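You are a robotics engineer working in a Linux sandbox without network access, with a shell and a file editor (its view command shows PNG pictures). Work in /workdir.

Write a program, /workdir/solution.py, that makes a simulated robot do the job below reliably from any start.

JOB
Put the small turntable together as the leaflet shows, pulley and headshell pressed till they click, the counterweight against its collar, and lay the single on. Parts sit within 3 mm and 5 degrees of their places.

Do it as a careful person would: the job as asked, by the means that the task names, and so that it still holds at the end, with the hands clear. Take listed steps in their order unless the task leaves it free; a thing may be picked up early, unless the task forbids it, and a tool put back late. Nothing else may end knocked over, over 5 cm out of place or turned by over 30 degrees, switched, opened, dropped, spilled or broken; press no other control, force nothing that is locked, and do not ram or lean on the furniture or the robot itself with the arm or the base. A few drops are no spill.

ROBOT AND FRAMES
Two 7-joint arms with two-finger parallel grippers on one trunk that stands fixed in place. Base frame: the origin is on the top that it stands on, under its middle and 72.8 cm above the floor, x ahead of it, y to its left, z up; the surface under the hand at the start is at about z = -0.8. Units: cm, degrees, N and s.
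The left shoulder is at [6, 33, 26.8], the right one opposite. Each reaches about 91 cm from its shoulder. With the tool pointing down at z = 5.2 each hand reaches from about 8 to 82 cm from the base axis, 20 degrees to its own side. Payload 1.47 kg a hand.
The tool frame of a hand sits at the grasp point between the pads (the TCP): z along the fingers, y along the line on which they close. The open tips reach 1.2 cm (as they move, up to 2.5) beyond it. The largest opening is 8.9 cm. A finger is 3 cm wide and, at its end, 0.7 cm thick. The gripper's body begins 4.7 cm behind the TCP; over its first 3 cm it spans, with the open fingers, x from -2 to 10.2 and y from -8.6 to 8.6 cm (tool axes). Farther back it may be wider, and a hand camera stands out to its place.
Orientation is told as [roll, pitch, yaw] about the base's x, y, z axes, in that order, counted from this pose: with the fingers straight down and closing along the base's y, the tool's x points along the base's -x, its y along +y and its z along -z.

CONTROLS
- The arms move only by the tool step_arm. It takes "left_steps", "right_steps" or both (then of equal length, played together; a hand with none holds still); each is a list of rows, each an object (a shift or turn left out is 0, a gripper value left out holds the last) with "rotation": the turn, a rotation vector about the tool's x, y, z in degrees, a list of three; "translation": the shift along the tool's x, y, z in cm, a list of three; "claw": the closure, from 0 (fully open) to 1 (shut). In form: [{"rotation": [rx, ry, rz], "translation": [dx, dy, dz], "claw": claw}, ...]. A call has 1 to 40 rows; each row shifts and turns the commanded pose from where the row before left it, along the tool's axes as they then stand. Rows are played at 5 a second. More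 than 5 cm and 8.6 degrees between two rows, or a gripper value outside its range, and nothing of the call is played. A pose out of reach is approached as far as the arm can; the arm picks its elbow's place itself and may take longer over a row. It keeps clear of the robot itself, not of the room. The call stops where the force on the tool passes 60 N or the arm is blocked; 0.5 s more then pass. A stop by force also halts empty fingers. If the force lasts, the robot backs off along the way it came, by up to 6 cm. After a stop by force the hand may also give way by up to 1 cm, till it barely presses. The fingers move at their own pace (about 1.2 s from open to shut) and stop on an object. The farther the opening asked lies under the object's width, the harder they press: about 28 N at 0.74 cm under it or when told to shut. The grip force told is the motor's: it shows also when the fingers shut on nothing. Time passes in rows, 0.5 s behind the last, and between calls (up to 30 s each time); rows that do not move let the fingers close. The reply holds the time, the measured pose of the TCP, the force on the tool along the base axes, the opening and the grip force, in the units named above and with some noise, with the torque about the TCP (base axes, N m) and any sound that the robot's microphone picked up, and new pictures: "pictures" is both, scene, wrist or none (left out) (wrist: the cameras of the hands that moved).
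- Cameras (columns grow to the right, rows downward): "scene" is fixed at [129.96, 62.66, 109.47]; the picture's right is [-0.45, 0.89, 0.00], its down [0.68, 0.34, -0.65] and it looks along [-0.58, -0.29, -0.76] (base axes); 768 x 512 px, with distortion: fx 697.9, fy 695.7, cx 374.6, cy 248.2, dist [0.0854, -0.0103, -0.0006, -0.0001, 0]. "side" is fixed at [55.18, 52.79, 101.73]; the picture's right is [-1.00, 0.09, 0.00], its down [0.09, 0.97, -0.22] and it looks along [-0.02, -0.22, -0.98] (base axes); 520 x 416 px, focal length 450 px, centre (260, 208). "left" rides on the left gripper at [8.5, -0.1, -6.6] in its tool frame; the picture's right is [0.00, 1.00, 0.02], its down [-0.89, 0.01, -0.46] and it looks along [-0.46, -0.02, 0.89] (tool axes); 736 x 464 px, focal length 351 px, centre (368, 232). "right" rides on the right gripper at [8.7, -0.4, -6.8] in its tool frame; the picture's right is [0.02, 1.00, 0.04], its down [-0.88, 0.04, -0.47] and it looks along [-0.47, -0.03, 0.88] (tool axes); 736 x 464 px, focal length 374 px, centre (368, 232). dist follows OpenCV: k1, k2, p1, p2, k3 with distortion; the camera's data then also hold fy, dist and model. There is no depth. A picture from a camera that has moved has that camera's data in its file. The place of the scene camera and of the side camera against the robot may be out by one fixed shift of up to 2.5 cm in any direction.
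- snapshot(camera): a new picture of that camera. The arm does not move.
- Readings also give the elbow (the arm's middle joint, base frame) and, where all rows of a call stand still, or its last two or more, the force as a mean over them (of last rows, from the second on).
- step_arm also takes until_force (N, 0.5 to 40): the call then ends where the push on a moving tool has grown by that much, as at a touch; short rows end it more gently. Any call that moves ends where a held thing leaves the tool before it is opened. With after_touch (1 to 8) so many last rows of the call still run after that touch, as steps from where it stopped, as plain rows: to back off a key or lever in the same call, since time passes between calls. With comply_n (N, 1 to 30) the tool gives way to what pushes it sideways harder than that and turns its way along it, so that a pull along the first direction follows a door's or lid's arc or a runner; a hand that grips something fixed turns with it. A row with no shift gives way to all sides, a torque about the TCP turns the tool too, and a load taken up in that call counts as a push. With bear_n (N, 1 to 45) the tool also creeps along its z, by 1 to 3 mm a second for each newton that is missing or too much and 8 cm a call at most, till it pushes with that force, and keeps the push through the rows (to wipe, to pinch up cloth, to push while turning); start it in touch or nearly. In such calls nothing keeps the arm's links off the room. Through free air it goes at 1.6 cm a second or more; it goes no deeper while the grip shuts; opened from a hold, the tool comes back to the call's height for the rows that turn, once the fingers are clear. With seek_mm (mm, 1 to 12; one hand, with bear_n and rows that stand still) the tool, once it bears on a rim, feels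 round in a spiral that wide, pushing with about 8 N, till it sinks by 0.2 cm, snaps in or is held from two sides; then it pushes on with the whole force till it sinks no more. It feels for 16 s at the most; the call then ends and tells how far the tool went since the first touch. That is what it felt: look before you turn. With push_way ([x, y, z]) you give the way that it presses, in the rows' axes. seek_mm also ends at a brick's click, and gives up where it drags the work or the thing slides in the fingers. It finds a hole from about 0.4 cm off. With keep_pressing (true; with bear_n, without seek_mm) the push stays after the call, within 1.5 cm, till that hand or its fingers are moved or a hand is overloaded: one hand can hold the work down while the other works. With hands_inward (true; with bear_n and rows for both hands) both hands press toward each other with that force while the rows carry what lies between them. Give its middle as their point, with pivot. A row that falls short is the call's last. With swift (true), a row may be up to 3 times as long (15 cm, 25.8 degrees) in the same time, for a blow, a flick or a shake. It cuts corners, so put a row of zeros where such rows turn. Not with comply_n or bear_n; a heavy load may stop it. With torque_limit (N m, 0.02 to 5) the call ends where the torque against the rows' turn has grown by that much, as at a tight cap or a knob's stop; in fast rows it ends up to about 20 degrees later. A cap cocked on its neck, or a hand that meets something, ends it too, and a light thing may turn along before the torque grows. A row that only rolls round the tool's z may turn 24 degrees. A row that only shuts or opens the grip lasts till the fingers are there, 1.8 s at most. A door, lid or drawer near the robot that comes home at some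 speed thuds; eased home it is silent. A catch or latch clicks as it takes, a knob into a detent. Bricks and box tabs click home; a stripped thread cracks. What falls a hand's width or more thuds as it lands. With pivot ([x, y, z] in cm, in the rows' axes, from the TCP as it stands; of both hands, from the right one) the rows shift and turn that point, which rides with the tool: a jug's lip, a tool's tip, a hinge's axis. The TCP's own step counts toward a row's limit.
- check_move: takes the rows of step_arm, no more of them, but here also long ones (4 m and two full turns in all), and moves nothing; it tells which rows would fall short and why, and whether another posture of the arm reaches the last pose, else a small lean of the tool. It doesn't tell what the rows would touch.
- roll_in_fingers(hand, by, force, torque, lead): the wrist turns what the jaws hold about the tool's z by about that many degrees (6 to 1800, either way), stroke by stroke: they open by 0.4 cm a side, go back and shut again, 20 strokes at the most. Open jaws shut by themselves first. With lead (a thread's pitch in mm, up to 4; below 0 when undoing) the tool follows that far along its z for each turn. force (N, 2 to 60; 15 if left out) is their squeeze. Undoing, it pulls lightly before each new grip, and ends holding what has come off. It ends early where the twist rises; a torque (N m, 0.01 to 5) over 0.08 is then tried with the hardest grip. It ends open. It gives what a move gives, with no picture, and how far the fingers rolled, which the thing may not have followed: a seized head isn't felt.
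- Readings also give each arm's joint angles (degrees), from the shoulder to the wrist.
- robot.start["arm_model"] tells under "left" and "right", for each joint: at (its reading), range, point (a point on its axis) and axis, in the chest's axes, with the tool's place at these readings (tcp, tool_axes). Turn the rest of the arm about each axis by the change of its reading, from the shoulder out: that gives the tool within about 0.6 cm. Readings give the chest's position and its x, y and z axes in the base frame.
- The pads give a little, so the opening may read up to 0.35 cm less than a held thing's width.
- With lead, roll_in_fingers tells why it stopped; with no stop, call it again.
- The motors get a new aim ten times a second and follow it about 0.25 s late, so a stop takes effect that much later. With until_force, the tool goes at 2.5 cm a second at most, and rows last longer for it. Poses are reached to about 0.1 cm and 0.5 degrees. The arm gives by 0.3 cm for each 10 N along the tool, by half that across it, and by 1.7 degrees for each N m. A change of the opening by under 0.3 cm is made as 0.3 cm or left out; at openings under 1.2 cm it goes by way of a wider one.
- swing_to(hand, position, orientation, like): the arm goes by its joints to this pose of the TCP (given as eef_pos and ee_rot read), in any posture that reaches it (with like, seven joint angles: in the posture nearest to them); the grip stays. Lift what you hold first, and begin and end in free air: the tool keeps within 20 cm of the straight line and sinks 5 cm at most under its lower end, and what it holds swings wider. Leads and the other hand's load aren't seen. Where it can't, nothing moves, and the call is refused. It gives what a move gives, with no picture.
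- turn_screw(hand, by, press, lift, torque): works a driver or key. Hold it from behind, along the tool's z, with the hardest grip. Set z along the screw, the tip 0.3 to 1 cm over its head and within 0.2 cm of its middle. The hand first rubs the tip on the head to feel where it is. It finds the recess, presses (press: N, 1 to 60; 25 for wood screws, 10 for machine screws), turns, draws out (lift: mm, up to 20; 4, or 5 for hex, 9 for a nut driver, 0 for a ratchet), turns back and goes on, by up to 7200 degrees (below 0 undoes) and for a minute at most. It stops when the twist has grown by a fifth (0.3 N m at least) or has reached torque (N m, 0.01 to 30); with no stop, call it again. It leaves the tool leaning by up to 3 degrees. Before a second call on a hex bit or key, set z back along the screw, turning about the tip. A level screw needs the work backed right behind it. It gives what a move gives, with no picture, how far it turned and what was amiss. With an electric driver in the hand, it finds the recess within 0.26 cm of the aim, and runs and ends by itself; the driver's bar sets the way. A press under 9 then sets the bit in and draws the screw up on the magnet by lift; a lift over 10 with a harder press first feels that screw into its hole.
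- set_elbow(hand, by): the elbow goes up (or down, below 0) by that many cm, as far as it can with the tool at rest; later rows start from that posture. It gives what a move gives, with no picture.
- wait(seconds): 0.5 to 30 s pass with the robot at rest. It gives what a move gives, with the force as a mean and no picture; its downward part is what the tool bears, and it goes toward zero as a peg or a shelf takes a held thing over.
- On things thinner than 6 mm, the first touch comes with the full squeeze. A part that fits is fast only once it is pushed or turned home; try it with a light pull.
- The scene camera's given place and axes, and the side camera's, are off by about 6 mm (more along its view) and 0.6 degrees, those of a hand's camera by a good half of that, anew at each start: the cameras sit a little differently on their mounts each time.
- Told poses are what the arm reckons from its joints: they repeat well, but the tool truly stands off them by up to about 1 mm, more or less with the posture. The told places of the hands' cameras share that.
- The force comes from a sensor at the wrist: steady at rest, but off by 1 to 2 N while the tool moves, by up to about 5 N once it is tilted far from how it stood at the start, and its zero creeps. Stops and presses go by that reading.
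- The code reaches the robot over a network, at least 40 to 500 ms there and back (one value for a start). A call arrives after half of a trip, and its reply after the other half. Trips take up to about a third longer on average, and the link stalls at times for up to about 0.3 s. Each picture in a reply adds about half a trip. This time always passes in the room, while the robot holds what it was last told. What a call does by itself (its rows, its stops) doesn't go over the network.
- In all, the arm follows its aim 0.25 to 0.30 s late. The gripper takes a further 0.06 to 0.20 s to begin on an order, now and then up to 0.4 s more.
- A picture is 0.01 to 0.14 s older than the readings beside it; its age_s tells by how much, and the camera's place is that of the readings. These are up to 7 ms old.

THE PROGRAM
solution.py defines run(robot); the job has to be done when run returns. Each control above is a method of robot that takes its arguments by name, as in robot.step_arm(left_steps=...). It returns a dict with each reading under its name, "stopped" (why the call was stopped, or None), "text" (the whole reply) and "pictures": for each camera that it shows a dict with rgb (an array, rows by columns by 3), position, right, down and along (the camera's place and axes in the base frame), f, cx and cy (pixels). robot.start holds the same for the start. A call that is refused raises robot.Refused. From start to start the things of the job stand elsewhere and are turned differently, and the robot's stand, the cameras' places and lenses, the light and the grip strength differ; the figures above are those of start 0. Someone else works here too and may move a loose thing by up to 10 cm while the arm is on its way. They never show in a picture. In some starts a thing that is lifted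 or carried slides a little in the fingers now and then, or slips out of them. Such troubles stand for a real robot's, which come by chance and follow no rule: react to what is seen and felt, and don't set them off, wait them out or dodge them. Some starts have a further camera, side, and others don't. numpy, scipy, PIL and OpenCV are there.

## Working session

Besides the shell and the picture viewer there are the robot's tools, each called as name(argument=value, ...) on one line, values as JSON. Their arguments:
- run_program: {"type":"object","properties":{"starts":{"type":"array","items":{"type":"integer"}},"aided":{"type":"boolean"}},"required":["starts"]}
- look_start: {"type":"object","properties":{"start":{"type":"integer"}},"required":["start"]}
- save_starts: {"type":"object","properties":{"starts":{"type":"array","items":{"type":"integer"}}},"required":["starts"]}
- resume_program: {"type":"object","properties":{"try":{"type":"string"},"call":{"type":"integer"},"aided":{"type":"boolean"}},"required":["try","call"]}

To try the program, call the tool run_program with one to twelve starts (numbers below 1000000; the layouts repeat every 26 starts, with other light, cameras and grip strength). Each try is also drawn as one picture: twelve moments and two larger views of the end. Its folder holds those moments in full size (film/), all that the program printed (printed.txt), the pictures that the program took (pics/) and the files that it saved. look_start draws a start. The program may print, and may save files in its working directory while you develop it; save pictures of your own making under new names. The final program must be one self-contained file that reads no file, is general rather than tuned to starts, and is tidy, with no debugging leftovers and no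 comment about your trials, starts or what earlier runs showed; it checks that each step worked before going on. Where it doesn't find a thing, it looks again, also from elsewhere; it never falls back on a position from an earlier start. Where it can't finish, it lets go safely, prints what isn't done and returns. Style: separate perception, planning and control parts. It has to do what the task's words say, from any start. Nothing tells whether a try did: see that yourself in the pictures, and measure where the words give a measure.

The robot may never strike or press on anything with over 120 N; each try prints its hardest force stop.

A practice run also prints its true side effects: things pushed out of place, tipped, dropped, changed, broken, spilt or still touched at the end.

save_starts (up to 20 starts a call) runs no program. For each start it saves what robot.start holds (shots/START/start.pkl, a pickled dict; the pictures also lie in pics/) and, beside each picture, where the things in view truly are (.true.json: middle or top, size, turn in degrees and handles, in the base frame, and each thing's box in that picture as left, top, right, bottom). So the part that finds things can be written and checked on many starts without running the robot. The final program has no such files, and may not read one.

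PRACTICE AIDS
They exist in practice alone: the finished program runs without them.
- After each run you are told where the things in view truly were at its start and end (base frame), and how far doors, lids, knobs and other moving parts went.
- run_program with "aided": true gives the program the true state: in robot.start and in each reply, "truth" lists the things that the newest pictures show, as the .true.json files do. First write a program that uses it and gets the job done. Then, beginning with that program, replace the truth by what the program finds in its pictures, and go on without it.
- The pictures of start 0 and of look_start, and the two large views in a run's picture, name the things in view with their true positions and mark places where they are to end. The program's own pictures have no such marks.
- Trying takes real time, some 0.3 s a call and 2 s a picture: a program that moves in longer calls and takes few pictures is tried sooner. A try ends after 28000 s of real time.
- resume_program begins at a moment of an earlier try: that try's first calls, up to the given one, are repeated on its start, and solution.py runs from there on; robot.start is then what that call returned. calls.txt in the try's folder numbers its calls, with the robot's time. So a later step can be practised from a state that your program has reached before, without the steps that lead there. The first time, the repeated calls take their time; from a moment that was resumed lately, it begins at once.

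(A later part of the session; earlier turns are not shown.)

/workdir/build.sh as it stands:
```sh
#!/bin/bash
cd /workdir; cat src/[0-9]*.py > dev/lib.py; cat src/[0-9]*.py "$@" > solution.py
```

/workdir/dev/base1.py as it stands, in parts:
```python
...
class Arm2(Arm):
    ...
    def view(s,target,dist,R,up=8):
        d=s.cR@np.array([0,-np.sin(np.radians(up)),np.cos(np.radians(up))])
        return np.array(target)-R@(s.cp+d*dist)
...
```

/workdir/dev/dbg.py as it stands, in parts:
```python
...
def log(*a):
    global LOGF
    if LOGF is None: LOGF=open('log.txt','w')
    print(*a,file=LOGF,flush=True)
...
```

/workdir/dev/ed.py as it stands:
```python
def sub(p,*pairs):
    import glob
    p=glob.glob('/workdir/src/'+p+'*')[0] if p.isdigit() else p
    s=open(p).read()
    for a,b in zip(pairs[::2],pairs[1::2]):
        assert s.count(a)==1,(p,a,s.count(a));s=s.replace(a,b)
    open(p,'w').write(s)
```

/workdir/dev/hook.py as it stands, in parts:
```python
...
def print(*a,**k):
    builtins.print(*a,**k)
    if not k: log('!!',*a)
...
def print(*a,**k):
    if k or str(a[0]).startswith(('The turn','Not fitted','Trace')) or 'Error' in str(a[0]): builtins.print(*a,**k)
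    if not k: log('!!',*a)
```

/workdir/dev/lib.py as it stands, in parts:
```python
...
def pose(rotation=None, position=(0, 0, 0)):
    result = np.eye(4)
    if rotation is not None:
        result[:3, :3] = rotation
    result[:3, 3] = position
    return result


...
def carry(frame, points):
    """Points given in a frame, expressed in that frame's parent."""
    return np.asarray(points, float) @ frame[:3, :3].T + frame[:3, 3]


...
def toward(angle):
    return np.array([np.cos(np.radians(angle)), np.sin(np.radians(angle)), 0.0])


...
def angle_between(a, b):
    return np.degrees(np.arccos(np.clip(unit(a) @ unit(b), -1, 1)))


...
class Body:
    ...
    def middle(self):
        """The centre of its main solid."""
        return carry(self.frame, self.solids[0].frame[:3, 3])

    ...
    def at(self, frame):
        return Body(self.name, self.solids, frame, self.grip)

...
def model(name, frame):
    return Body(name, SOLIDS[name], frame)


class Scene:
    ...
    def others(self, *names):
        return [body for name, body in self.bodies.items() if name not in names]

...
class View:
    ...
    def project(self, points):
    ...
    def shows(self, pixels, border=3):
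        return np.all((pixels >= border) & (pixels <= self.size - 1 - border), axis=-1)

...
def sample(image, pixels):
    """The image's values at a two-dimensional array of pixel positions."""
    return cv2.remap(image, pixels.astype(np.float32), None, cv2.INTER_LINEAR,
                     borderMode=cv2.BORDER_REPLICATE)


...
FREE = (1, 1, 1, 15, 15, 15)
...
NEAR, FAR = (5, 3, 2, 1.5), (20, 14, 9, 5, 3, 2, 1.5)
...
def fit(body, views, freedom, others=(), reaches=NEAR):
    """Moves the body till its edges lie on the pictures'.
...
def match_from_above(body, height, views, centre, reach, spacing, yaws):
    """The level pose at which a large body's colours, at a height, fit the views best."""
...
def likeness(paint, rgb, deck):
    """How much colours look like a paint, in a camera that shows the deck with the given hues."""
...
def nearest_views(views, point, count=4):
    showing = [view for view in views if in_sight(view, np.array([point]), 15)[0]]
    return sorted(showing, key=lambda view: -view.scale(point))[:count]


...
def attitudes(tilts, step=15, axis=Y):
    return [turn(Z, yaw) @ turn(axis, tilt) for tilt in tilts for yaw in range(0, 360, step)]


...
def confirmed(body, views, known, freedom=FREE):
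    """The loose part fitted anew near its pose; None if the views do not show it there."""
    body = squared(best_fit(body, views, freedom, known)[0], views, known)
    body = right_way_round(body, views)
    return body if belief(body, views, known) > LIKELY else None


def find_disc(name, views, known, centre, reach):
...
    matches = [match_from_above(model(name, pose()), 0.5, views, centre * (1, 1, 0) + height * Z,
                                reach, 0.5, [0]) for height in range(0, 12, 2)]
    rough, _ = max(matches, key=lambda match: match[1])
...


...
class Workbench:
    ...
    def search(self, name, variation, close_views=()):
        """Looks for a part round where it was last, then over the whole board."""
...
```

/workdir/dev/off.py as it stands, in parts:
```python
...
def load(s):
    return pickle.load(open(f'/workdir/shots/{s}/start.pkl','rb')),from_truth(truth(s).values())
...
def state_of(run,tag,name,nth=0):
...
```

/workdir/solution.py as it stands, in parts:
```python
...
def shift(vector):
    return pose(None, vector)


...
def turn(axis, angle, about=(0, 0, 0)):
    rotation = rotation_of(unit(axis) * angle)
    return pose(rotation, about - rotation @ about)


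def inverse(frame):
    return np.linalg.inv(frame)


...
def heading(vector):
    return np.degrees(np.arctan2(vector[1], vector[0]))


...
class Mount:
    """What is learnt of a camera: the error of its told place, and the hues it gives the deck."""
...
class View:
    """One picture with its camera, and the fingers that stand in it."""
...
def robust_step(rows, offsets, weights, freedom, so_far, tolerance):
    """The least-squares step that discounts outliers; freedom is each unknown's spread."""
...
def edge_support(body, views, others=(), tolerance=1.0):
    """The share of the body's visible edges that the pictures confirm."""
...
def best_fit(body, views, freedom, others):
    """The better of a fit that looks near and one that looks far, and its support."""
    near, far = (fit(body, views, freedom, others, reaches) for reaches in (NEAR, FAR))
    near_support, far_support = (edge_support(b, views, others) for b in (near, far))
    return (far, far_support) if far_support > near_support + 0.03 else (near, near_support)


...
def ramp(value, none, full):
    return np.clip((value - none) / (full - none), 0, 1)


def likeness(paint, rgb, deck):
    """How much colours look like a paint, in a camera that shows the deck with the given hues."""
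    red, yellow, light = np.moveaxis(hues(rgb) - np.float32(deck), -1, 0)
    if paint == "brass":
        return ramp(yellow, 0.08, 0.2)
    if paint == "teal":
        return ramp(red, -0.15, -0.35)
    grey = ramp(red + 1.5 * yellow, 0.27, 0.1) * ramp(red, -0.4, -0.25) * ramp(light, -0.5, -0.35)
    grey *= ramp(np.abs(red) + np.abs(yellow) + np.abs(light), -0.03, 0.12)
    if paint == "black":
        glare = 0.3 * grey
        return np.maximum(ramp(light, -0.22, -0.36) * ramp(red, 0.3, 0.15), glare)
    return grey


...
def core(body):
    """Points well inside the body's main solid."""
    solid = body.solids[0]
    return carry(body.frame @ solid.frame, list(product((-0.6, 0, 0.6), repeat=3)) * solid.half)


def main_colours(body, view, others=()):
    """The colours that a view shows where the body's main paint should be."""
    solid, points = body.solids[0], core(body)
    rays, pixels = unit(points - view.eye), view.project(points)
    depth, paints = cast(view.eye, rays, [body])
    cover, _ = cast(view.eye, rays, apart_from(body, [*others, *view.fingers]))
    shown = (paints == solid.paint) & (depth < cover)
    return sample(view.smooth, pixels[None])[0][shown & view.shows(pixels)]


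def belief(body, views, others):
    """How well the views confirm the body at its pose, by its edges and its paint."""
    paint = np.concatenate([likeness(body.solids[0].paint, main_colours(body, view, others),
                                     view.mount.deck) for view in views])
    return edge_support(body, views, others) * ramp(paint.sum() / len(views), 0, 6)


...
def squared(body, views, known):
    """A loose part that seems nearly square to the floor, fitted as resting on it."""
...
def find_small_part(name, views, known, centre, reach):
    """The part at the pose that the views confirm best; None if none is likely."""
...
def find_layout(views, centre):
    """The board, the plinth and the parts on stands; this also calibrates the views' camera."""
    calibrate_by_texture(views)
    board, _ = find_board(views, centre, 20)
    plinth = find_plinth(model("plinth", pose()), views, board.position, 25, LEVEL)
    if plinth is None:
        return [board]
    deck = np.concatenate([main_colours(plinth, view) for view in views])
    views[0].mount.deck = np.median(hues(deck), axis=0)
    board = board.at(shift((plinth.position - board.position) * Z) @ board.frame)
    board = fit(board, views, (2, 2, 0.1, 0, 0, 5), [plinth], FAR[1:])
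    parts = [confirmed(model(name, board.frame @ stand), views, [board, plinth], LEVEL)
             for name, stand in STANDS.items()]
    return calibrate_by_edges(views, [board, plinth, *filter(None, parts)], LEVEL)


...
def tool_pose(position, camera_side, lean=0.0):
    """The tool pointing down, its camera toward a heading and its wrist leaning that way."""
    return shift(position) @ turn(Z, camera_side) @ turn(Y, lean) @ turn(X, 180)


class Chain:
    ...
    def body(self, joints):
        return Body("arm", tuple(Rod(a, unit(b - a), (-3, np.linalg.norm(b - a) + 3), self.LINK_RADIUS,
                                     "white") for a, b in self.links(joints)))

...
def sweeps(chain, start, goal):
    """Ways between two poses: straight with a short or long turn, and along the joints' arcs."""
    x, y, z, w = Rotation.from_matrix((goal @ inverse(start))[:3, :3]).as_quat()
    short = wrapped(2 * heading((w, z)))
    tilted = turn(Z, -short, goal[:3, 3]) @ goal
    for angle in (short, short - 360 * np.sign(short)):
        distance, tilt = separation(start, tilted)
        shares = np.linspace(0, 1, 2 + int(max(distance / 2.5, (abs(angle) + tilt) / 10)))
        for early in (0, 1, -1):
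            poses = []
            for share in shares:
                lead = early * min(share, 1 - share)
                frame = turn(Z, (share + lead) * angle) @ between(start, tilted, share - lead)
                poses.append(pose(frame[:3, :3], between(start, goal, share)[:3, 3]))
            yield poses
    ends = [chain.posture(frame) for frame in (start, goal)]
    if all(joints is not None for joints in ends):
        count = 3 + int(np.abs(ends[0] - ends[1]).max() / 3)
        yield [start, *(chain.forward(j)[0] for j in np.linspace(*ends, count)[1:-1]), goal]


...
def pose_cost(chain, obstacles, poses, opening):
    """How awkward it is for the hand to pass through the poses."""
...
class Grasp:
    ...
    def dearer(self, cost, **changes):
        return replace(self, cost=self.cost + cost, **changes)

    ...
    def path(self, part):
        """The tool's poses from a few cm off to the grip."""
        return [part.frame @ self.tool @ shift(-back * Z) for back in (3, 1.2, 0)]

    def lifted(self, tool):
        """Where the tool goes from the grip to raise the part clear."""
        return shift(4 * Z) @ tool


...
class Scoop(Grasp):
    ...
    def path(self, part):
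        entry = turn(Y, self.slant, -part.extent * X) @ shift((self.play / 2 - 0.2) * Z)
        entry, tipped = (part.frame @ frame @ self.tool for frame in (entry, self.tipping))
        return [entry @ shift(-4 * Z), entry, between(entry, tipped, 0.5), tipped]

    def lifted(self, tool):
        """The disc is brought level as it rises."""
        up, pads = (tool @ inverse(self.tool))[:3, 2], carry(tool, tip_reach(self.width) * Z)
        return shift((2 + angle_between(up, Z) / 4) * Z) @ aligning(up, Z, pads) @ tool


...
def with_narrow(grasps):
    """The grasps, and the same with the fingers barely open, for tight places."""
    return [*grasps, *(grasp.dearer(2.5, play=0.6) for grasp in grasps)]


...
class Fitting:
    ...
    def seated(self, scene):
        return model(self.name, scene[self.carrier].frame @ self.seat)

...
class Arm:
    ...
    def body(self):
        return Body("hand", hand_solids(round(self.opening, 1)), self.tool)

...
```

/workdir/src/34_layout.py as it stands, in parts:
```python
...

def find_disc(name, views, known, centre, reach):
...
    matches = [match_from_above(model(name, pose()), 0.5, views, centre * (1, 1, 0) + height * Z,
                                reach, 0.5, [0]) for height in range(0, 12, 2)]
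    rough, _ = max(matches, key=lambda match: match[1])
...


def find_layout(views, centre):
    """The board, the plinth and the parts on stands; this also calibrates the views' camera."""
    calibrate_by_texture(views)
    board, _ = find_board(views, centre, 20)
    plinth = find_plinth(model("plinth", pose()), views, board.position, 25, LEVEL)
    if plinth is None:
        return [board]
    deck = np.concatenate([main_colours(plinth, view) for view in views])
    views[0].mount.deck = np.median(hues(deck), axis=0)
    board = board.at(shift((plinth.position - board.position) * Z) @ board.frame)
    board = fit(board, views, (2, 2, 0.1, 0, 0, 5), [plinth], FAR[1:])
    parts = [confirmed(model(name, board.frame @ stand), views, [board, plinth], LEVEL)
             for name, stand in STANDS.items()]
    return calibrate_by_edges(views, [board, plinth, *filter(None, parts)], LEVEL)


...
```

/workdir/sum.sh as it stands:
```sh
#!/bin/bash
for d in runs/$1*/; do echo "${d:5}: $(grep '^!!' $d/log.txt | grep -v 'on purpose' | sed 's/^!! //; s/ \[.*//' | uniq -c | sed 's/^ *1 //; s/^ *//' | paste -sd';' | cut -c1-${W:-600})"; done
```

```bash
cd /workdir && cat > /tmp/e.py <<'EOF'
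exec(open('dev/ed.py').read())
sub('34','''    return confirmed(fit(rough, views, FREE, known, FAR[:2]), views, known)
''','''    near = nearest_views(views, rough.middle)
    guesses = (fit(rough.at(rough.frame @ attitude), near, FREE, known, FAR[:2])
               for attitude in (pose(), *attitudes([30, 55], 45)) if len(near) > 1)
    return next(filter(None, (confirmed(guess, near, known) for guess in guesses)), None)
''','at whichever height the views agree on it.','at whichever height and lean the views agree on it.')
EOF
python3 /tmp/e.py; ./build.sh dev/dbg.py dev/hook.py; cat > /tmp/s2.py <<'EOF'
exec(open('/workdir/dev/off.py').read())
for run,sets,c in (('047_start157',((50,53),(53,61),(62,65),(65,73)),(46,13,4.5)),('047_start158',((33,36),(36,44),(45,48),(48,56),(57,60)),(39.5,17.5,.4))):
    a=state_of(run,'attempt 2','platter')
    for v in a.V: v.mount.deck=a.deck
    for i,j in sets:
        t=time.time();big=j-i>3
        d=find_disc('platter',a.V[i:j],a.S.others('platter'),a.S['board'].position if big else np.array(c),48 if big else 16)
        print(run,i,d and (d.middle,round(angle_between(d.up,Z))),round(time.time()-t))
EOF
python3 /tmp/s2.py
```

```text
047_start157 50 (array([46.83, 12.75,  9.73]), 42) 3
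047_start157 53 None 7
047_start157 62 (array([46.84, 12.75,  9.74]), 42) 3
047_start157 65 None 6
047_start158 33 None 4
047_start158 36 None 5
047_start158 45 (array([37.53, 17.02,  5.93]), 44) 3
047_start158 48 None 0
047_start158 57 (array([37.5 , 17.01,  5.91]), 44) 0
```

```bash
cd /workdir && cat > /tmp/s3.py <<'EOF'
exec(open('/workdir/dev/off.py').read())
ims=[]
for run,sets,c in (('047_start157',((50,53),(53,61)),(46,13,4.5)),('047_start158',((33,36),(36,44),(48,56)),(39.5,17.5,.4))):
    a=state_of(run,'attempt 2','platter')
    for i,j in sets:
        big=j-i>3;centre=a.S['board'].position if big else np.array(c);reach=48 if big else 16
        m=[match_from_above(model('platter', pose()), 0.5, a.V[i:j], centre * (1, 1, 0) + h * Z,reach, 0.5, [0]) for h in range(0, 14, 2)]
        print(run,i,[(b.middle.round(1).tolist(),round(float(s),2)) for b,s in m])
        if not big: ims+= [v.rgb for v in a.V[i:j]]
from PIL import Image
Image.fromarray(np.vstack([np.hstack(ims[:3]),np.hstack(ims[3:])])[::2,::2]).save('/tmp/t.png')
EOF
python3 /tmp/s3.py
```

```text
047_start157 50 [([44.0, 13.0, 0.5], 0.49), ([44.0, 14.0, 2.5], 0.52), ([45.0, 14.0, 4.5], 0.6), ([45.5, 14.0, 6.5], 0.67), ([46.0, 14.0, 8.5], 0.7), ([46.5, 14.0, 10.5], 0.7), ([47.5, 13.0, 12.5], 0.67)]
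047_start157 53 [([45.0, 9.4, 0.5], 0.45), ([45.5, 9.4, 2.5], 0.44), ([45.5, 10.4, 4.5], 0.48), ([46.0, 11.4, 6.5], 0.49), ([46.5, 12.9, 8.5], 0.48), ([46.5, 14.4, 10.5], 0.45), ([47.5, 15.9, 12.5], 0.41)]
047_start158 33 [([37.5, 16.5, 0.5], 0.57), ([38.5, 17.0, 2.5], 0.55), ([39.0, 17.5, 4.5], 0.55), ([39.5, 17.0, 6.5], 0.55), ([41.0, 17.0, 8.5], 0.51), ([42.0, 16.5, 10.5], 0.46), ([43.0, 16.5, 12.5], 0.43)]
047_start158 36 [([37.2, 16.6, 0.5], 0.52), ([38.2, 17.1, 2.5], 0.5), ([39.2, 17.1, 4.5], 0.5), ([39.7, 17.1, 6.5], 0.5), ([40.2, 17.6, 8.5], 0.49), ([41.2, 19.1, 10.5], 0.45), ([41.2, 18.1, 12.5], 0.45)]
047_start158 48 [([36.7, 15.6, 0.5], 0.45), ([38.2, 16.6, 2.5], 0.44), ([91.7, 0.1, 4.5], 0.46), ([89.2, 3.1, 6.5], 0.53), ([86.7, 6.6, 8.5], 0.46), ([85.7, 8.6, 10.5], 0.4), ([83.2, 12.6, 12.5], 0.33)]
```

View /tmp/t.png

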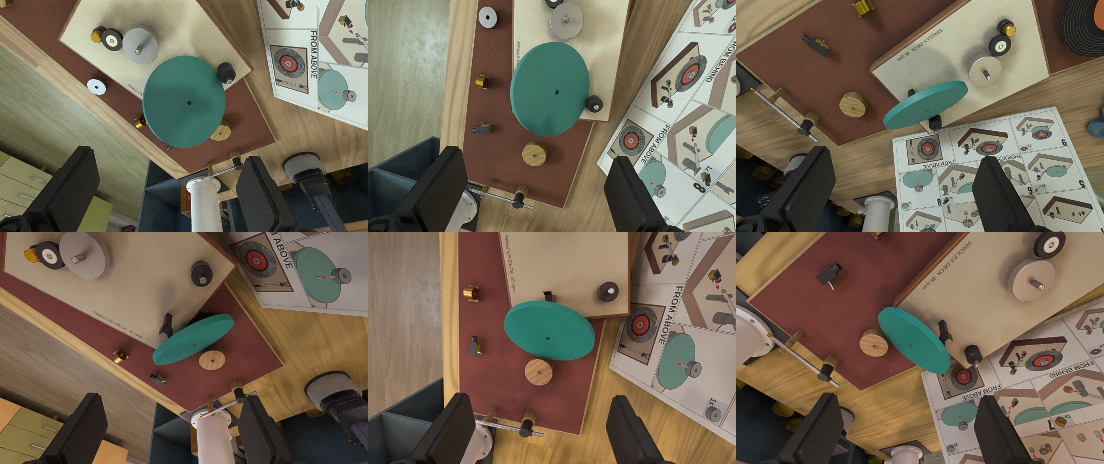

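```bash
cd /workdir && cat > /tmp/e.py <<'EOF'
s=open('src/34_layout.py').read()
i=s.index('def find_disc');j=s.index('def find_layout')
s=s[:i]+'''def rim_contrast(disc, views):
    """How much more of the disc's paint the views show just inside its rim than just outside."""
    rings = carry(disc.frame @ disc.solids[0].frame,
                  [[share * disc.extent * toward(angle) for angle in range(0, 360, 20)]
                   for share in (0.8, 1.2)])
    inner, outer = sum(likeness(disc.solids[0].paint, sample(view.smooth, view.project(rings)),
                                view.mount.deck) * view.shows(view.project(rings)) for view in views)
    return inner.sum() - outer.sum()


def find_disc(name, views, known, centre, reach):
    """A disc near the centre, at whichever height and lean the views agree on it."""
    levels = [match_from_above(model(name, pose()), 0.5, views, centre * (1, 1, 0) + height * Z,
                               reach, 0.5, [0])[0] for height in range(0, 12, 2)]
    guesses = sorted((disc.at(disc.frame @ attitude) for disc in levels
                      for attitude in (pose(), *attitudes([20, 40, 60], 30))),
                     key=lambda guess: -rim_contrast(guess, views))
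    fits = (confirmed(fit(guess, views, FREE, known, FAR[:2]), views, known) for guess in guesses[:8])
    return next(filter(None, fits), None)


'''+s[j:]
open('src/34_layout.py','w').write(s)
EOF
python3 /tmp/e.py; ./build.sh dev/dbg.py dev/hook.py; python3 /tmp/s2.py; cat > /tmp/s4.py <<'EOF'
exec(open('/workdir/dev/off.py').read())
import re
for d in sorted(glob.glob('/workdir/runs/04[137]_*')):
    L=open(d+'/log.txt').read().split('\n');last=[];todo=[]
    for l in L:
        m=re.search(r'snap left v(\d+)',l)
        if m: last.append(int(m[1]))
        m=re.match(r'find_disc: (\w+) \w+ \[(.*?)\] tilt (\S+)',l)
        if m and not any(t[0]==m[1] for t in todo): todo.append((m[1],np.array(m[2].split(),float),m[3],last[-3:]))
    for n,c,tilt,idx in todo:
        try: a=state_of(d.split('/')[-1],'attempt 1',n)
        except Exception as e: continue
        V=[a.V[i] for i in idx]
        for v in V: v.mount.deck=a.deck
        t=time.time();r=find_disc(n,V,a.S.others(n),c+(3,2,0),16)
        print(d[-12:],n,tilt,r and (r.middle-c,round(angle_between(r.up,Z))),round(time.time()-t))
EOF
python3 /tmp/s4.py
```

```text
047_start157 50 (array([46.83, 12.75,  9.73]), 42) 1
047_start157 53 (array([46.85, 12.73,  9.75]), 42) 2
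047_start157 62 (array([46.83, 12.75,  9.74]), 42) 1
047_start157 65 (array([46.86, 12.75,  9.77]), 42) 2
047_start158 33 (array([37.53, 17.01,  5.96]), 44) 1
047_start158 36 (array([37.53, 17.02,  5.9 ]), 44) 2
047_start158 45 (array([37.53, 17.02,  5.93]), 44) 1
047_start158 48 None 7
047_start158 57 (array([37.5 , 17.01,  5.91]), 44) 1bash: 21211 Killed                     python3 /tmp/s4.py
```

```bash
cd /workdir && sed -i "s#sorted(glob.glob('/workdir/runs/04\[137\]_\*'))#sys.argv[1:]#" /tmp/s4.py && for d in $(grep -l "find_disc: \w* [ps]" runs/04[137]_*/log.txt | xargs -n1 dirname); do timeout 100 python3 /tmp/s4.py /workdir/$d; done
```

```text
041_start107 platter 19.3 (array([ 0., -0.,  0.]), 19) 1
041_start113 single 18.0 (array([0., 0., 0.]), 18) 1
041_start116 single 12.6 (array([-0.,  0.,  0.]), 13) 1
043_start156 single 17.2 (array([ 0., -0., -0.]), 17) 1
047_start158 platter 44.3 (array([-0., -0.,  0.]), 44) 1
047_start158 single 17.0 (array([-0.  ,  0.01,  0.  ]), 17) 1
047_start159 single 15.3 (array([ 0., -0., -0.]), 15) 1
047_start160 platter 36.1 (array([-0.,  0.,  0.]), 36) 1
047_start160 single 12.4 (array([ 0.  , -0.01,  0.  ]), 12) 1
047_start161 single 31.1 (array([ 0., -0., -0.]), 31) 1
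047_start162 platter 22.3 (array([0., 0., 0.]), 22) 1
047_start162 single 30.5 (array([-0., -0.,  0.]), 31) 1
047_start163 platter 3.9 (array([-0.,  0., -0.]), 4) 1
```

```bash
cd /workdir && ./build.sh && python3 - <<'EOF'
import ast,re,collections
s=open('solution.py').read();t=ast.parse(s)
words=collections.Counter(re.findall(r'[A-Za-z_]\w*',s))
defs=set()
for n in ast.walk(t):
    if isinstance(n,(ast.FunctionDef,ast.ClassDef)): defs.add(n.name)
    if isinstance(n,ast.Name) and isinstance(n.ctx,ast.Store): defs.add(n.id)
    if isinstance(n,ast.Attribute) and isinstance(n.ctx,ast.Store): defs.add(n.attr)
    if isinstance(n,ast.alias): defs.add(n.asname or n.name)
print('unused',[d for d in defs if words[d]<2])
for f in ast.walk(t):
    if isinstance(f,ast.FunctionDef):
        loads={n.id for n in ast.walk(f) if isinstance(n,ast.Name) and isinstance(n.ctx,ast.Load)}
        st={n.id for n in ast.walk(f) if isinstance(n,ast.Name) and isinstance(n.ctx,ast.Store)}|{a.arg for a in f.args.args}
        u=st-loads-{'_','self'}
        if u: print(f.name,u)
import builtins
top={n.id for n in ast.walk(t) if isinstance(n,ast.Name) and isinstance(n.ctx,ast.Load)}-defs-set(dir(builtins))-{a.arg for a in ast.walk(t) if isinstance(a,ast.arg)}
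print('undefined',top)
for i,l in enumerate(s.split('\n'),1):
    if len(l)>100: print(i,len(l),l)
print(len(s.split('\n')))
EOF
```

```text
unused ['run', '__getitem__', '__contains__']
sweeps {'y', 'x'}
undefined {'setback'}
375 103         *(Rod(a, unit(b - a), (0, 0.77), 0.11, "steel") for a, b in zip(FINGER_LIFT, FINGER_LIFT[1:])),
751 101         step = robust_step(*map(np.concatenate, (rows, offsets, weights)), spreads, total, reach / 3)
1100 101                                 view.mount.deck) * view.shows(view.project(rings)) for view in views)
1111 102     fits = (confirmed(fit(guess, views, FREE, known, FAR[:2]), views, known) for guess in guesses[:8])
1203 103         return Body("arm", tuple(Rod(a, unit(b - a), (-3, np.linalg.norm(b - a) + 3), self.LINK_RADIUS,
1244 101         shortfalls = np.r_[1 - room / (20, 20, 20, 15, 50, 40, 35), 2 - elbow / 28, 1.3 - wrist / 27]
1512 101     return with_narrow([grasp.dearer(cost, tool=turn(Y, 90) @ grasp.tool) for grasp, cost in grasps])
1516 103     """Grasps across its plate, just clear of its finger lift; best with the camera over the socket."""
1521 101         grasps.append(grasp.dearer(cost, tool=grasp.tool @ shift((lift - 1.85 * np.sign(lift)) * X)))
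1649 101     return crowding / 3 + pose_cost(chain, obstacles, [*path, grasp.lifted(path[-1])], grasp.opening)
1712 101     return (with_narrow([replace(grasp, tool=inverse(part.frame) @ grasp.tool) for grasp in grasps]),
1781 101     options = [((swing / 90) ** 2, tool_pose(point + tip_reach(0) * Z, heading(tool[:3, 0]) + swing))
2370 106         self.spin = turn(Z, heading((inverse(self.fitting.seated(self.scene).frame) @ part.frame)[:3, 0]))
2500 103         for across, up in ((0, 0), (1, 0), (-1, 0), (0, -1), (0, 1), (0, -2), (0, 2), (2, 0), (-2, 0)):
2617
```

```bash
cd /workdir && sed -n '1200,1205p;1240,1246p' solution.py; cat > /tmp/e.py <<'EOF'
exec(open('dev/ed.py').read())
sub('12','''0.11, "steel") for a, b in zip(''','''0.11, "steel")
          for a, b in zip(''')
sub('20','''        step = robust_step(*map(np.concatenate, (rows, offsets, weights)), spreads, total, reach / 3)
''','''        step = robust_step(*map(np.concatenate, (rows, offsets, weights)), spreads, total,
                           reach / 3)
''')
sub('34','''view.shows(view.project(rings)) for view in views)''','''view.shows(view.project(rings))
                       for view in views)''','''views, known) for guess in guesses[:8])''','''views, known)
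            for guess in guesses[:8])''')
sub('40','x, y, z, w = Rotation','_, _, z, w = Rotation','''2 - elbow / 28, 1.3 - wrist / 27]''','''2 - elbow / 28,
                           1.3 - wrist / 27]''')
sub('45','''@ grasp.tool) for grasp, cost in grasps])''','''@ grasp.tool)
                        for grasp, cost in grasps])''',
'''just clear of its finger lift; best with the camera over the socket.''','''clear of its finger lift; best with the camera over the socket.''',
'''        grasps.append(grasp.dearer(cost, tool=grasp.tool @ shift((lift - 1.85 * np.sign(lift)) * X)))
''','''        clear = shift((lift - 1.85 * np.sign(lift)) * X)
        grasps.append(grasp.dearer(cost, tool=grasp.tool @ clear))
''')
sub('47','''    return crowding / 3 + pose_cost(chain, obstacles, [*path, grasp.lifted(path[-1])], grasp.opening)
''','''    path.append(grasp.lifted(path[-1]))
    return crowding / 3 + pose_cost(chain, obstacles, path, grasp.opening)
''','''    return (with_narrow([replace(grasp, tool=inverse(part.frame) @ grasp.tool) for grasp in grasps]),
''','''    grasps = [replace(grasp, tool=inverse(part.frame) @ grasp.tool) for grasp in grasps]
    return (with_narrow(grasps),
''','''    options = [((swing / 90) ** 2, tool_pose(point''','''    options = [((swing / 90) ** 2,
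                tool_pose(point''')
sub('80','''        self.spin = turn(Z, heading((inverse(self.fitting.seated(self.scene).frame) @ part.frame)[:3, 0]))
''','''        from_seat = inverse(self.fitting.seated(self.scene).frame) @ part.frame
        self.spin = turn(Z, heading(from_seat[:3, 0]))
''','''(0, 1), (0, -2), (0, 2), (2, 0), (-2, 0)):''','''(0, 1),
                           (0, -2), (0, 2), (2, 0), (-2, 0)):''')
EOF
python3 /tmp/e.py
```

```text
        return list(zip(corners, corners[1:]))

    def body(self, joints):
        return Body("arm", tuple(Rod(a, unit(b - a), (-3, np.linalg.norm(b - a) + 3), self.LINK_RADIUS,
                                     "white") for a, b in self.links(joints)))

        room[1] = self.BACKWARD_LEAN + joints[1] * max(toward(joints[0])[0], 0.6)
        elbow, wrist = joints[3], joints[5]
        if room.min() < 2 or elbow < 30 or wrist < 8:
            return np.inf
        shortfalls = np.r_[1 - room / (20, 20, 20, 15, 50, 40, 35), 2 - elbow / 28, 1.3 - wrist / 27]
        return 2 * (np.maximum(shortfalls, 0) ** 2).sum()
```

```bash
cd /workdir && cat > /tmp/e.py <<'EOF'
exec(open('dev/ed.py').read())
sub('40',''' + 3), self.LINK_RADIUS,
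                                     "white") for''',''' + 3),
                                     self.LINK_RADIUS, "white") for''')
EOF
python3 /tmp/e.py; ./build.sh && python3 -c "import solution" && awk 'length>100' solution.py | wc -l; grep -n "open(\|pickle\|log(" solution.py | grep -v np.log; md5sum solution.py
```

```text
0
14daf99fbc1a68dfa854ba4d4e2da3e8  solution.py
```

run_program(starts=[13,14,15], aided=false)

```text
start 13: the program ran to its end; ended at 585 s after 324 calls; force stops 0; side effects: none; picture: runs/048_start13/film.png
truly, at the start (base frame, cm): turntable plinth middle [57.1, 8.5, 5.3], turned -172.0 degrees; idler wheel middle [74.7, 17.1, 0.9], turned 76.0 degrees; platter hub middle [82.5, 22.4, 3.0], turned -32.0 degrees; teal platter middle [32.2, 12.1, 3.1], turned 144.0 degrees; tone arm middle [20.6, 18.0, 4.5], turned 175.0 degrees; counterweight middle [46.8, 25.8, 1.6], turned 175.0 degrees; centre adaptor middle [68.1, 23.3, 1.1], turned -118.0 degrees; vinyl single middle [82.1, 7.6, 3.0], turned -161.0 degrees; motor pulley middle [48.5, 22.6, 1.1], turned -101.0 degrees; headshell middle [37.6, 28.3, 1.5], turned -1.0 degrees; leaflet middle [45.7, -17.5, 12.8], turned 164.0 degrees; red work board middle [56.6, 13.7, 2.8], turned 175.0 degrees
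truly, at the end (base frame, cm): turntable plinth middle [57.1, 8.5, 5.3], turned -172.0 degrees; idler wheel middle [63.6, 11.8, 6.8], turned 144.0 degrees; platter hub middle [60.6, 9.0, 7.2], turned -1.0 degrees; teal platter middle [60.6, 9.0, 8.2], turned 143.0 degrees; tone arm middle [48.0, 5.0, 8.7], turned -173.0 degrees; counterweight middle [48.8, -1.3, 9.6], turned 8.0 degrees; centre adaptor middle [60.6, 9.0, 9.4], turned 153.0 degrees; vinyl single middle [60.6, 9.1, 8.8], turned 147.0 degrees; motor pulley middle [65.3, 13.4, 6.7], turned 6.0 degrees; headshell middle [46.1, 14.1, 9.5], turned -173.0 degrees; red work board middle [56.6, 13.7, 2.8], turned 175.0 degrees; leaflet middle [45.7, -17.5, 12.8], turned 164.0 degrees
The turntable is put together.

start 14: the program ran to its end; ended at 656 s after 305 calls; force stops 0; side effects: none; picture: runs/048_start14/film.png
truly, at the start (base frame, cm): turntable plinth middle [55.7, 13.3, 5.1], turned 174.0 degrees; idler wheel middle [58.4, 32.2, 0.7], turned 49.0 degrees; platter hub middle [75.8, 31.4, 2.8], turned 102.0 degrees; teal platter middle [33.4, 17.5, 2.9], turned 118.0 degrees; tone arm middle [22.0, 23.5, 4.3], turned 174.0 degrees; counterweight middle [48.1, 31.1, 1.4], turned 174.0 degrees; centre adaptor middle [66.5, 29.3, 0.9], turned -128.0 degrees; vinyl single middle [83.2, 12.6, 2.8], turned -179.0 degrees; motor pulley middle [53.1, 29.4, 0.9], turned 69.0 degrees; headshell middle [39.3, 29.9, 1.3], turned 86.0 degrees; leaflet middle [49.6, -13.2, 12.6], turned -178.0 degrees; red work board middle [57.9, 18.9, 2.6], turned 174.0 degrees
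truly, at the end (base frame, cm): turntable plinth middle [55.5, 13.3, 5.1], turned 174.0 degrees; idler wheel middle [62.6, 15.1, 6.6], turned 75.0 degrees; platter hub middle [59.0, 13.0, 7.0], turned 163.0 degrees; teal platter middle [59.0, 13.0, 8.0], turned 113.0 degrees; tone arm middle [45.9, 12.0, 8.5], turned 175.0 degrees; counterweight middle [45.3, 5.7, 9.4], turned 175.0 degrees; centre adaptor middle [59.0, 13.0, 9.2], turned -149.0 degrees; vinyl single middle [58.9, 13.1, 8.6], turned 170.0 degrees; motor pulley middle [64.6, 16.1, 6.5], turned 102.0 degrees; headshell middle [46.0, 21.4, 9.3], turned 175.0 degrees; red work board middle [57.8, 18.9, 2.6], turned 174.0 degrees; leaflet middle [49.6, -13.2, 12.6], turned -178.0 degrees
The turntable is put together.

start 15: the program ran to its end; ended at 752 s after 387 calls; force stops 0; side effects: none; picture: runs/048_start15/film.png
truly, at the start (base frame, cm): turntable plinth middle [50.9, 19.8, 4.9], turned 176.0 degrees; idler wheel middle [68.1, 32.5, 0.5], turned -84.0 degrees; platter hub middle [73.9, 42.2, 1.7], turned 95.0 degrees; teal platter middle [27.7, 19.6, 2.7], turned 160.0 degrees; tone arm middle [15.6, 24.1, 4.1], turned -178.0 degrees; counterweight middle [40.5, 35.0, 1.2], turned -178.0 degrees; centre adaptor middle [63.7, 36.9, 0.7], turned -26.0 degrees; vinyl single middle [77.6, 21.1, 2.6], turned -164.0 degrees; motor pulley middle [44.3, 33.2, 0.7], turned -89.0 degrees; headshell middle [32.8, 33.2, 1.1], turned 29.0 degrees; leaflet middle [57.3, -8.1, 12.4], turned 173.0 degrees; red work board middle [51.8, 24.2, 2.4], turned -178.0 degrees
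truly, at the end (base frame, cm): turntable plinth middle [51.2, 20.4, 4.9], turned 174.0 degrees; idler wheel middle [58.3, 22.1, 6.4], turned -55.0 degrees; platter hub middle [54.7, 20.0, 6.8], turned 170.0 degrees; teal platter middle [54.7, 20.0, 7.8], turned 144.0 degrees; tone arm middle [41.5, 19.2, 8.3], turned 174.0 degrees; counterweight middle [40.9, 12.8, 9.2], turned 175.0 degrees; centre adaptor middle [63.8, 37.0, 0.7], turned -27.0 degrees; vinyl single middle [77.7, 21.2, 2.6], turned -164.0 degrees; motor pulley middle [60.3, 23.2, 6.3], turned -4.0 degrees; headshell middle [42.4, 43.2, -0.1], turned 179.0 degrees; red work board middle [51.9, 24.4, 2.4], turned -179.0 degrees; leaflet middle [57.3, -8.1, 12.4], turned 173.0 degrees
headshell: it slipped out of the fingers
headshell: it is not where it was
headshell: it is not where it was
headshell: it is not where it was
headshell: it is not where it was
headshell: it is not where it was
headshell: it is not where it was
headshell: it is not where it was
headshell: it is not where it was
Not fitted: headshell, adaptor, single.
```

View /workdir/runs/048_start15/film.png

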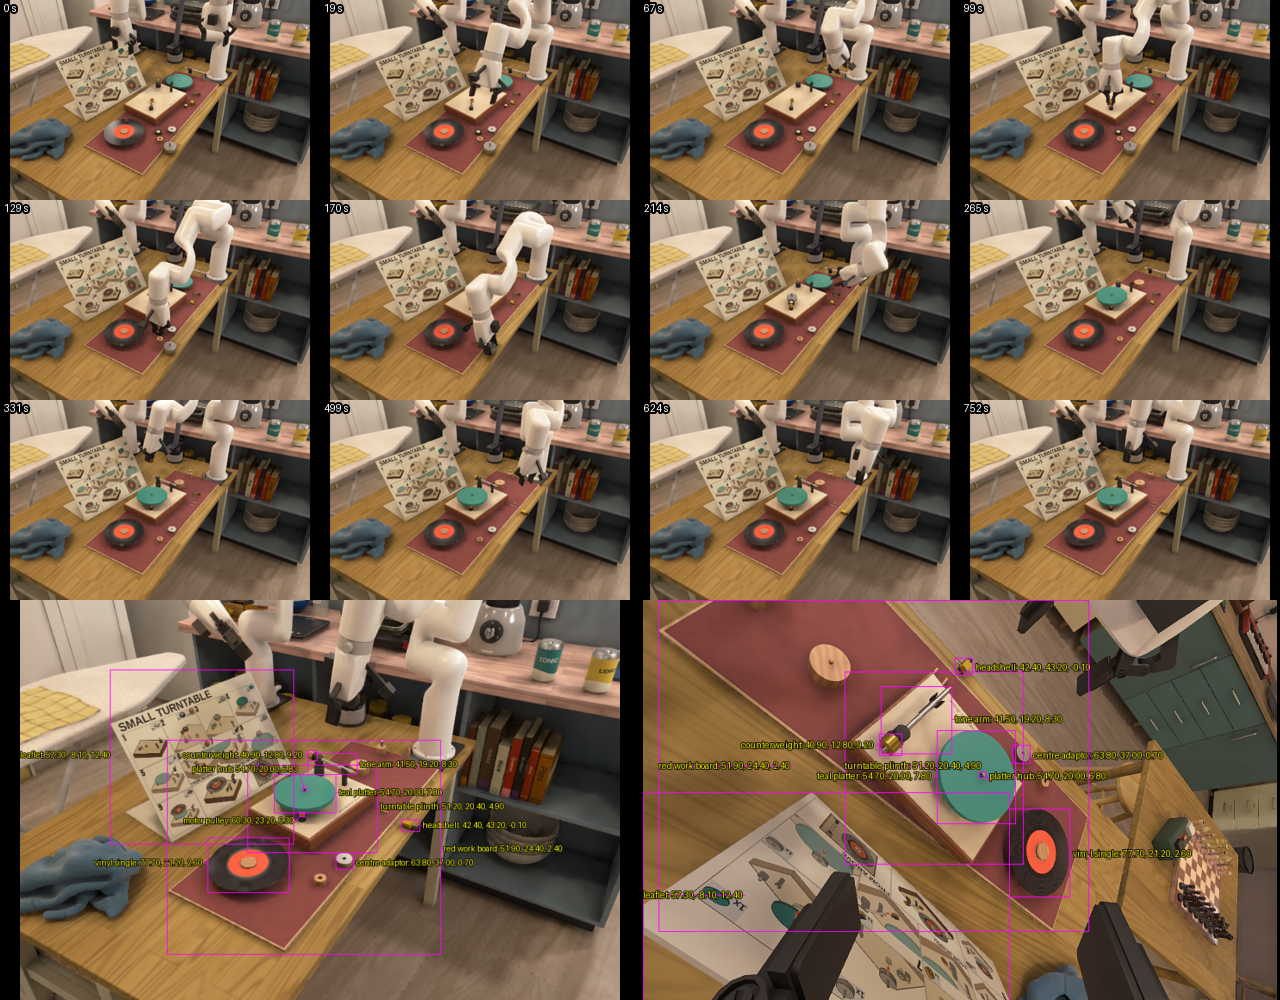

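```bash
cd /workdir; ls runs/048_start15 runs/048_start15/pics | head -130 | paste -sd' '; sed -n '215,275p' runs/048_start15/calls.txt | cut -c1-220
```

```text
runs/048_start15: calls.txt film film.png pics printed.txt solution.py  runs/048_start15/pics: 000_left.json 000_left.png 000_right.json 000_right.png 000_scene.json 000_scene.png 000_side.json 000_side.png 001_scene.json 001_scene.png 002_left.json 002_left.png 003_side.json 003_side.png 009_left.json 009_left.png 011_left.json 011_left.png 013_left.json 013_left.png 016_left.json 016_left.png 021_left.json 021_left.png 023_left.json 023_left.png 025_left.json 025_left.png 028_left.json 028_left.png 031_right.json 031_right.png 039_left.json 039_left.png 043_left.json 043_left.png 053_left.json 053_left.png 056_left.json 056_left.png 067_left.json 067_left.png 071_left.json 071_left.png 074_left.json 074_left.png 085_left.json 085_left.png 088_left.json 088_left.png 099_left.json 099_left.png 103_left.json 103_left.png 106_left.json 106_left.png 114_left.json 114_left.png 117_left.json 117_left.png 130_left.json 130_left.png 136_left.json 136_left.png 139_left.json 139_left.png 146_right.json 146_right.png 149_right.json 149_right.png 151_right.json 151_right.png 160_right.json 160_right.png 164_right.json 164_right.png 174_left.json 174_left.png 177_left.json 177_left.png 185_left.json 185_left.png 187_left.json 187_left.png 195_left.json 195_left.png 201_left.json 201_left.png 205_left.json 205_left.png 214_left.json 214_left.png 216_left.json 216_left.png 264_left.json 264_left.png 267_left.json 267_left.png 270_left.json 270_left.png 287_right.json 287_right.png 290_left.json 290_left.png 292_left.json 292_left.png 294_left.json 294_left.png 298_left.json 298_left.png 300_right.json 300_right.png 303_left.json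 303_left.png 308_left.json 308_left.png 313_left.json 313_left.png 316_left.json 316_left.png 319_left.json
215 412.2 s step_arm
216 413.1 s step_arm
217 414.1 s step_arm
218 415.0 s step_arm
219 415.9 s step_arm
220 416.9 s step_arm
221 418.3 s step_arm
222 420.8 s step_arm
223 425.9 s step_arm
224 427.3 s swing_to
225 429.5 s step_arm
226 430.9 s step_arm
227 433.0 s step_arm
228 433.2 s snapshot
229 435.5 s step_arm
230 438.3 s step_arm
231 438.5 s snapshot
232 440.1 s step_arm
233 441.9 s step_arm
234 442.1 s snapshot
235 443.3 s step_arm
236 444.3 s step_arm
237 447.0 s step_arm
238 448.4 s step_arm
239 449.7 s step_arm
240 451.9 s step_arm
241 456.3 s step_arm
242 457.8 s swing_to
243 459.9 s step_arm
244 461.3 s swing_to
245 464.3 s step_arm
246 465.8 s swing_to
247 467.1 s step_arm
248 469.8 s wait
249 469.9 s snapshot
250 472.9 s step_arm
251 475.1 s step_arm
252 475.2 s snapshot
253 477.4 s step_arm
254 477.6 s snapshot
255 481.1 s step_arm
256 481.2 s snapshot
257 499.1 s step_arm
258 504.3 s step_arm
259 504.5 s snapshot
260 507.4 s wait
261 507.6 s snapshot
262 513.6 s step_arm
263 515.3 s step_arm
264 515.5 s snapshot
265 517.8 s step_arm
266 519.2 s swing_to
267 521.2 s step_arm
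268 522.5 s swing_to
269 522.6 s snapshot
270 525.0 s step_arm
271 526.4 s swing_to
272 527.8 s step_arm
273 527.9 s snapshot
274 536.3 s step_arm
275 540.3 s step_arm
```

```bash
cd /workdir && python3 - <<'EOF'
from PIL import Image
import numpy as np
ims=[np.array(Image.open(f'runs/048_start15/pics/{n}_left.png').convert('RGB').resize((552,348))) for n in (290,292,294,298,313,316)]
Image.fromarray(np.vstack([np.hstack(ims[:2]),np.hstack(ims[2:4]),np.hstack(ims[4:])])).save('/tmp/t.png')
EOF
./build.sh dev/dbg.py dev/hook.py
```

```text
(no output)
```

View /tmp/t.png

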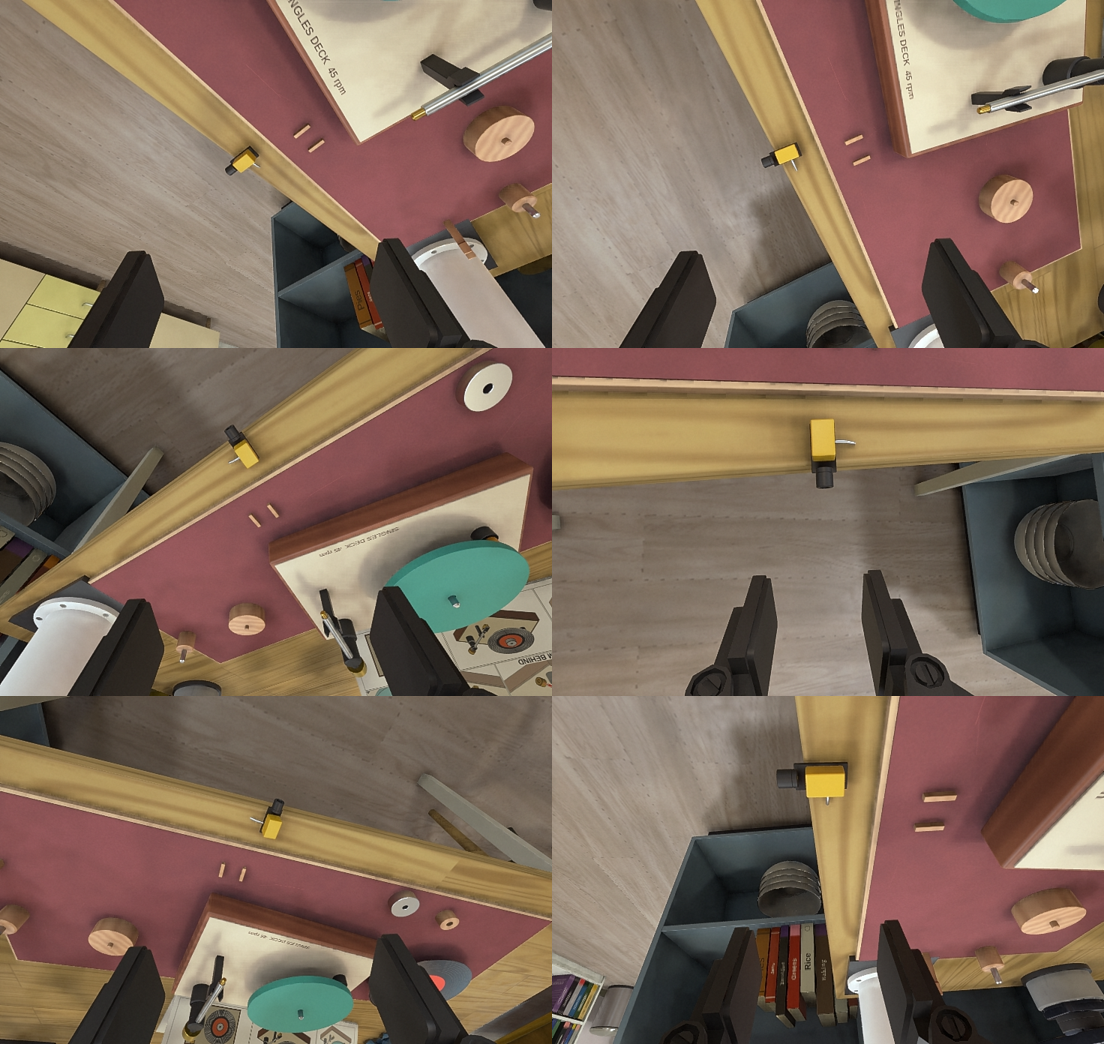

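run_program(starts=[15], aided=true)

```text
start 15: the program ran to its end; ended at 632 s after 340 calls; force stops 0; side effects: none; picture: runs/049_start15/film.png
truly, at the start (base frame, cm): turntable plinth middle [50.9, 19.8, 4.9], turned 176.0 degrees; idler wheel middle [68.1, 32.5, 0.5], turned -84.0 degrees; platter hub middle [73.9, 42.2, 1.7], turned 95.0 degrees; teal platter middle [27.7, 19.6, 2.7], turned 160.0 degrees; tone arm middle [15.6, 24.1, 4.1], turned -178.0 degrees; counterweight middle [40.5, 35.0, 1.2], turned -178.0 degrees; centre adaptor middle [63.7, 36.9, 0.7], turned -26.0 degrees; vinyl single middle [77.6, 21.1, 2.6], turned -164.0 degrees; motor pulley middle [44.3, 33.2, 0.7], turned -89.0 degrees; headshell middle [32.8, 33.2, 1.1], turned 29.0 degrees; leaflet middle [57.3, -8.1, 12.4], turned 173.0 degrees; red work board middle [51.8, 24.2, 2.4], turned -178.0 degrees
truly, at the end (base frame, cm): turntable plinth middle [51.0, 19.8, 4.9], turned 176.0 degrees; idler wheel middle [58.0, 21.8, 6.4], turned -58.0 degrees; platter hub middle [54.5, 19.6, 6.8], turned 101.0 degrees; teal platter middle [54.5, 19.6, 7.8], turned 149.0 degrees; tone arm middle [41.4, 18.2, 8.3], turned 176.0 degrees; counterweight middle [40.9, 11.8, 9.2], turned 176.0 degrees; centre adaptor middle [54.5, 19.6, 9.0], turned -40.0 degrees; vinyl single middle [54.5, 19.7, 8.4], turned 135.0 degrees; motor pulley middle [60.0, 22.9, 6.3], turned 2.0 degrees; headshell middle [41.3, 27.5, 9.1], turned 176.0 degrees; red work board middle [51.8, 24.2, 2.4], turned -178.0 degrees; leaflet middle [57.3, -8.1, 12.4], turned 173.0 degrees
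The turntable is put together.
```

```bash
cd /workdir && ./sum.sh 049; cat > /tmp/s5.py <<'EOF'
exec(open('/workdir/dev/off.py').read())
from PIL import Image
a=state_of('049','offer','headshell');a.V=None
m=Mount();m.correction=a.corr;m.deck=a.deck
def pv(n):
    j=json.load(open(f'/workdir/runs/048_start15/pics/{n}_left.json'));j['rgb']=np.array(Image.open(f'/workdir/runs/048_start15/pics/{n}_left.png').convert('RGB'))
    return View(j,m)
V=[pv(n) for n in (290,292,294)];C=[pv(n) for n in (298,316)]
K=a.S.others('headshell')
h=find_small_part('headshell',V,K,np.array([42,40,0.]),16);print(h.middle,h.up,belief(h,V,K))
for c in C:
    b=squared(best_fit(h,[c],(1,1,.2,3,3,10),K)[0],[c],K);print(b.middle,b.up,edge_support(b,[c],K),belief(b,[c],K))
EOF
python3 /tmp/s5.py; cat > /tmp/e.py <<'EOF'
exec(open('dev/ed.py').read())
sub('32','''    if paint == "brass":''','''    if paint in ("brass", "yellow"):''',
'''def main_colours(body, view, others=()):
    """The colours that a view shows where the body's main paint should be."""
    solid, points = body.solids[0], core(body)
''','''def colours_of(body, paint, view, others=()):
    """The colours that a view shows where the middle of the body should have a paint."""
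    points = core(body)
''','(paints == solid.paint) & (depth < cover)','(paints == paint) & (depth < cover)',
'''    paint = np.concatenate([likeness(body.solids[0].paint, main_colours(body, view, others),
                                     view.mount.deck) for view in views])
    return edge_support(body, views, others) * ramp(paint.sum() / len(views), 0, 6)
''','''    paints = ["black", "yellow"] if body.name == "headshell" else [body.solids[0].paint]
    alike = sum(likeness(paint, colours_of(body, paint, view, others), view.mount.deck).sum()
                for paint, view in product(paints, views))
    return edge_support(body, views, others) * ramp(alike / len(views), 0, 6)
''')
sub('34','main_colours(plinth, view)','colours_of(plinth, "cream", view)')
EOF
python3 /tmp/e.py; ./build.sh; grep -c main_colours solution.py; python3 /tmp/s5.py
```

```text
049_start15/: hub: it slipped out of the fingers;The turntable is put together.
0
[42.98 42.71 -0.23] [-0.  0. -1.] 0.6124277975844123
[42.99 42.82 -0.2 ] [-0. -0. -1.] 0.5423494830510374 0.5423494830510374
[43.09 42.76 -0.22] [-0.  0. -1.] 0.6654245658619925 0.6654245658619925Traceback (most recent call last):
  File "/tmp/s5.py", line 10, in <module>
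    h=find_small_part('headshell',V,K,np.array([42,40,0.]),16);print(h.middle,h.up,belief(h,V,K))
                                                                     ^^^^^^^^
AttributeError: 'NoneType' object has no attribute 'middle'
```

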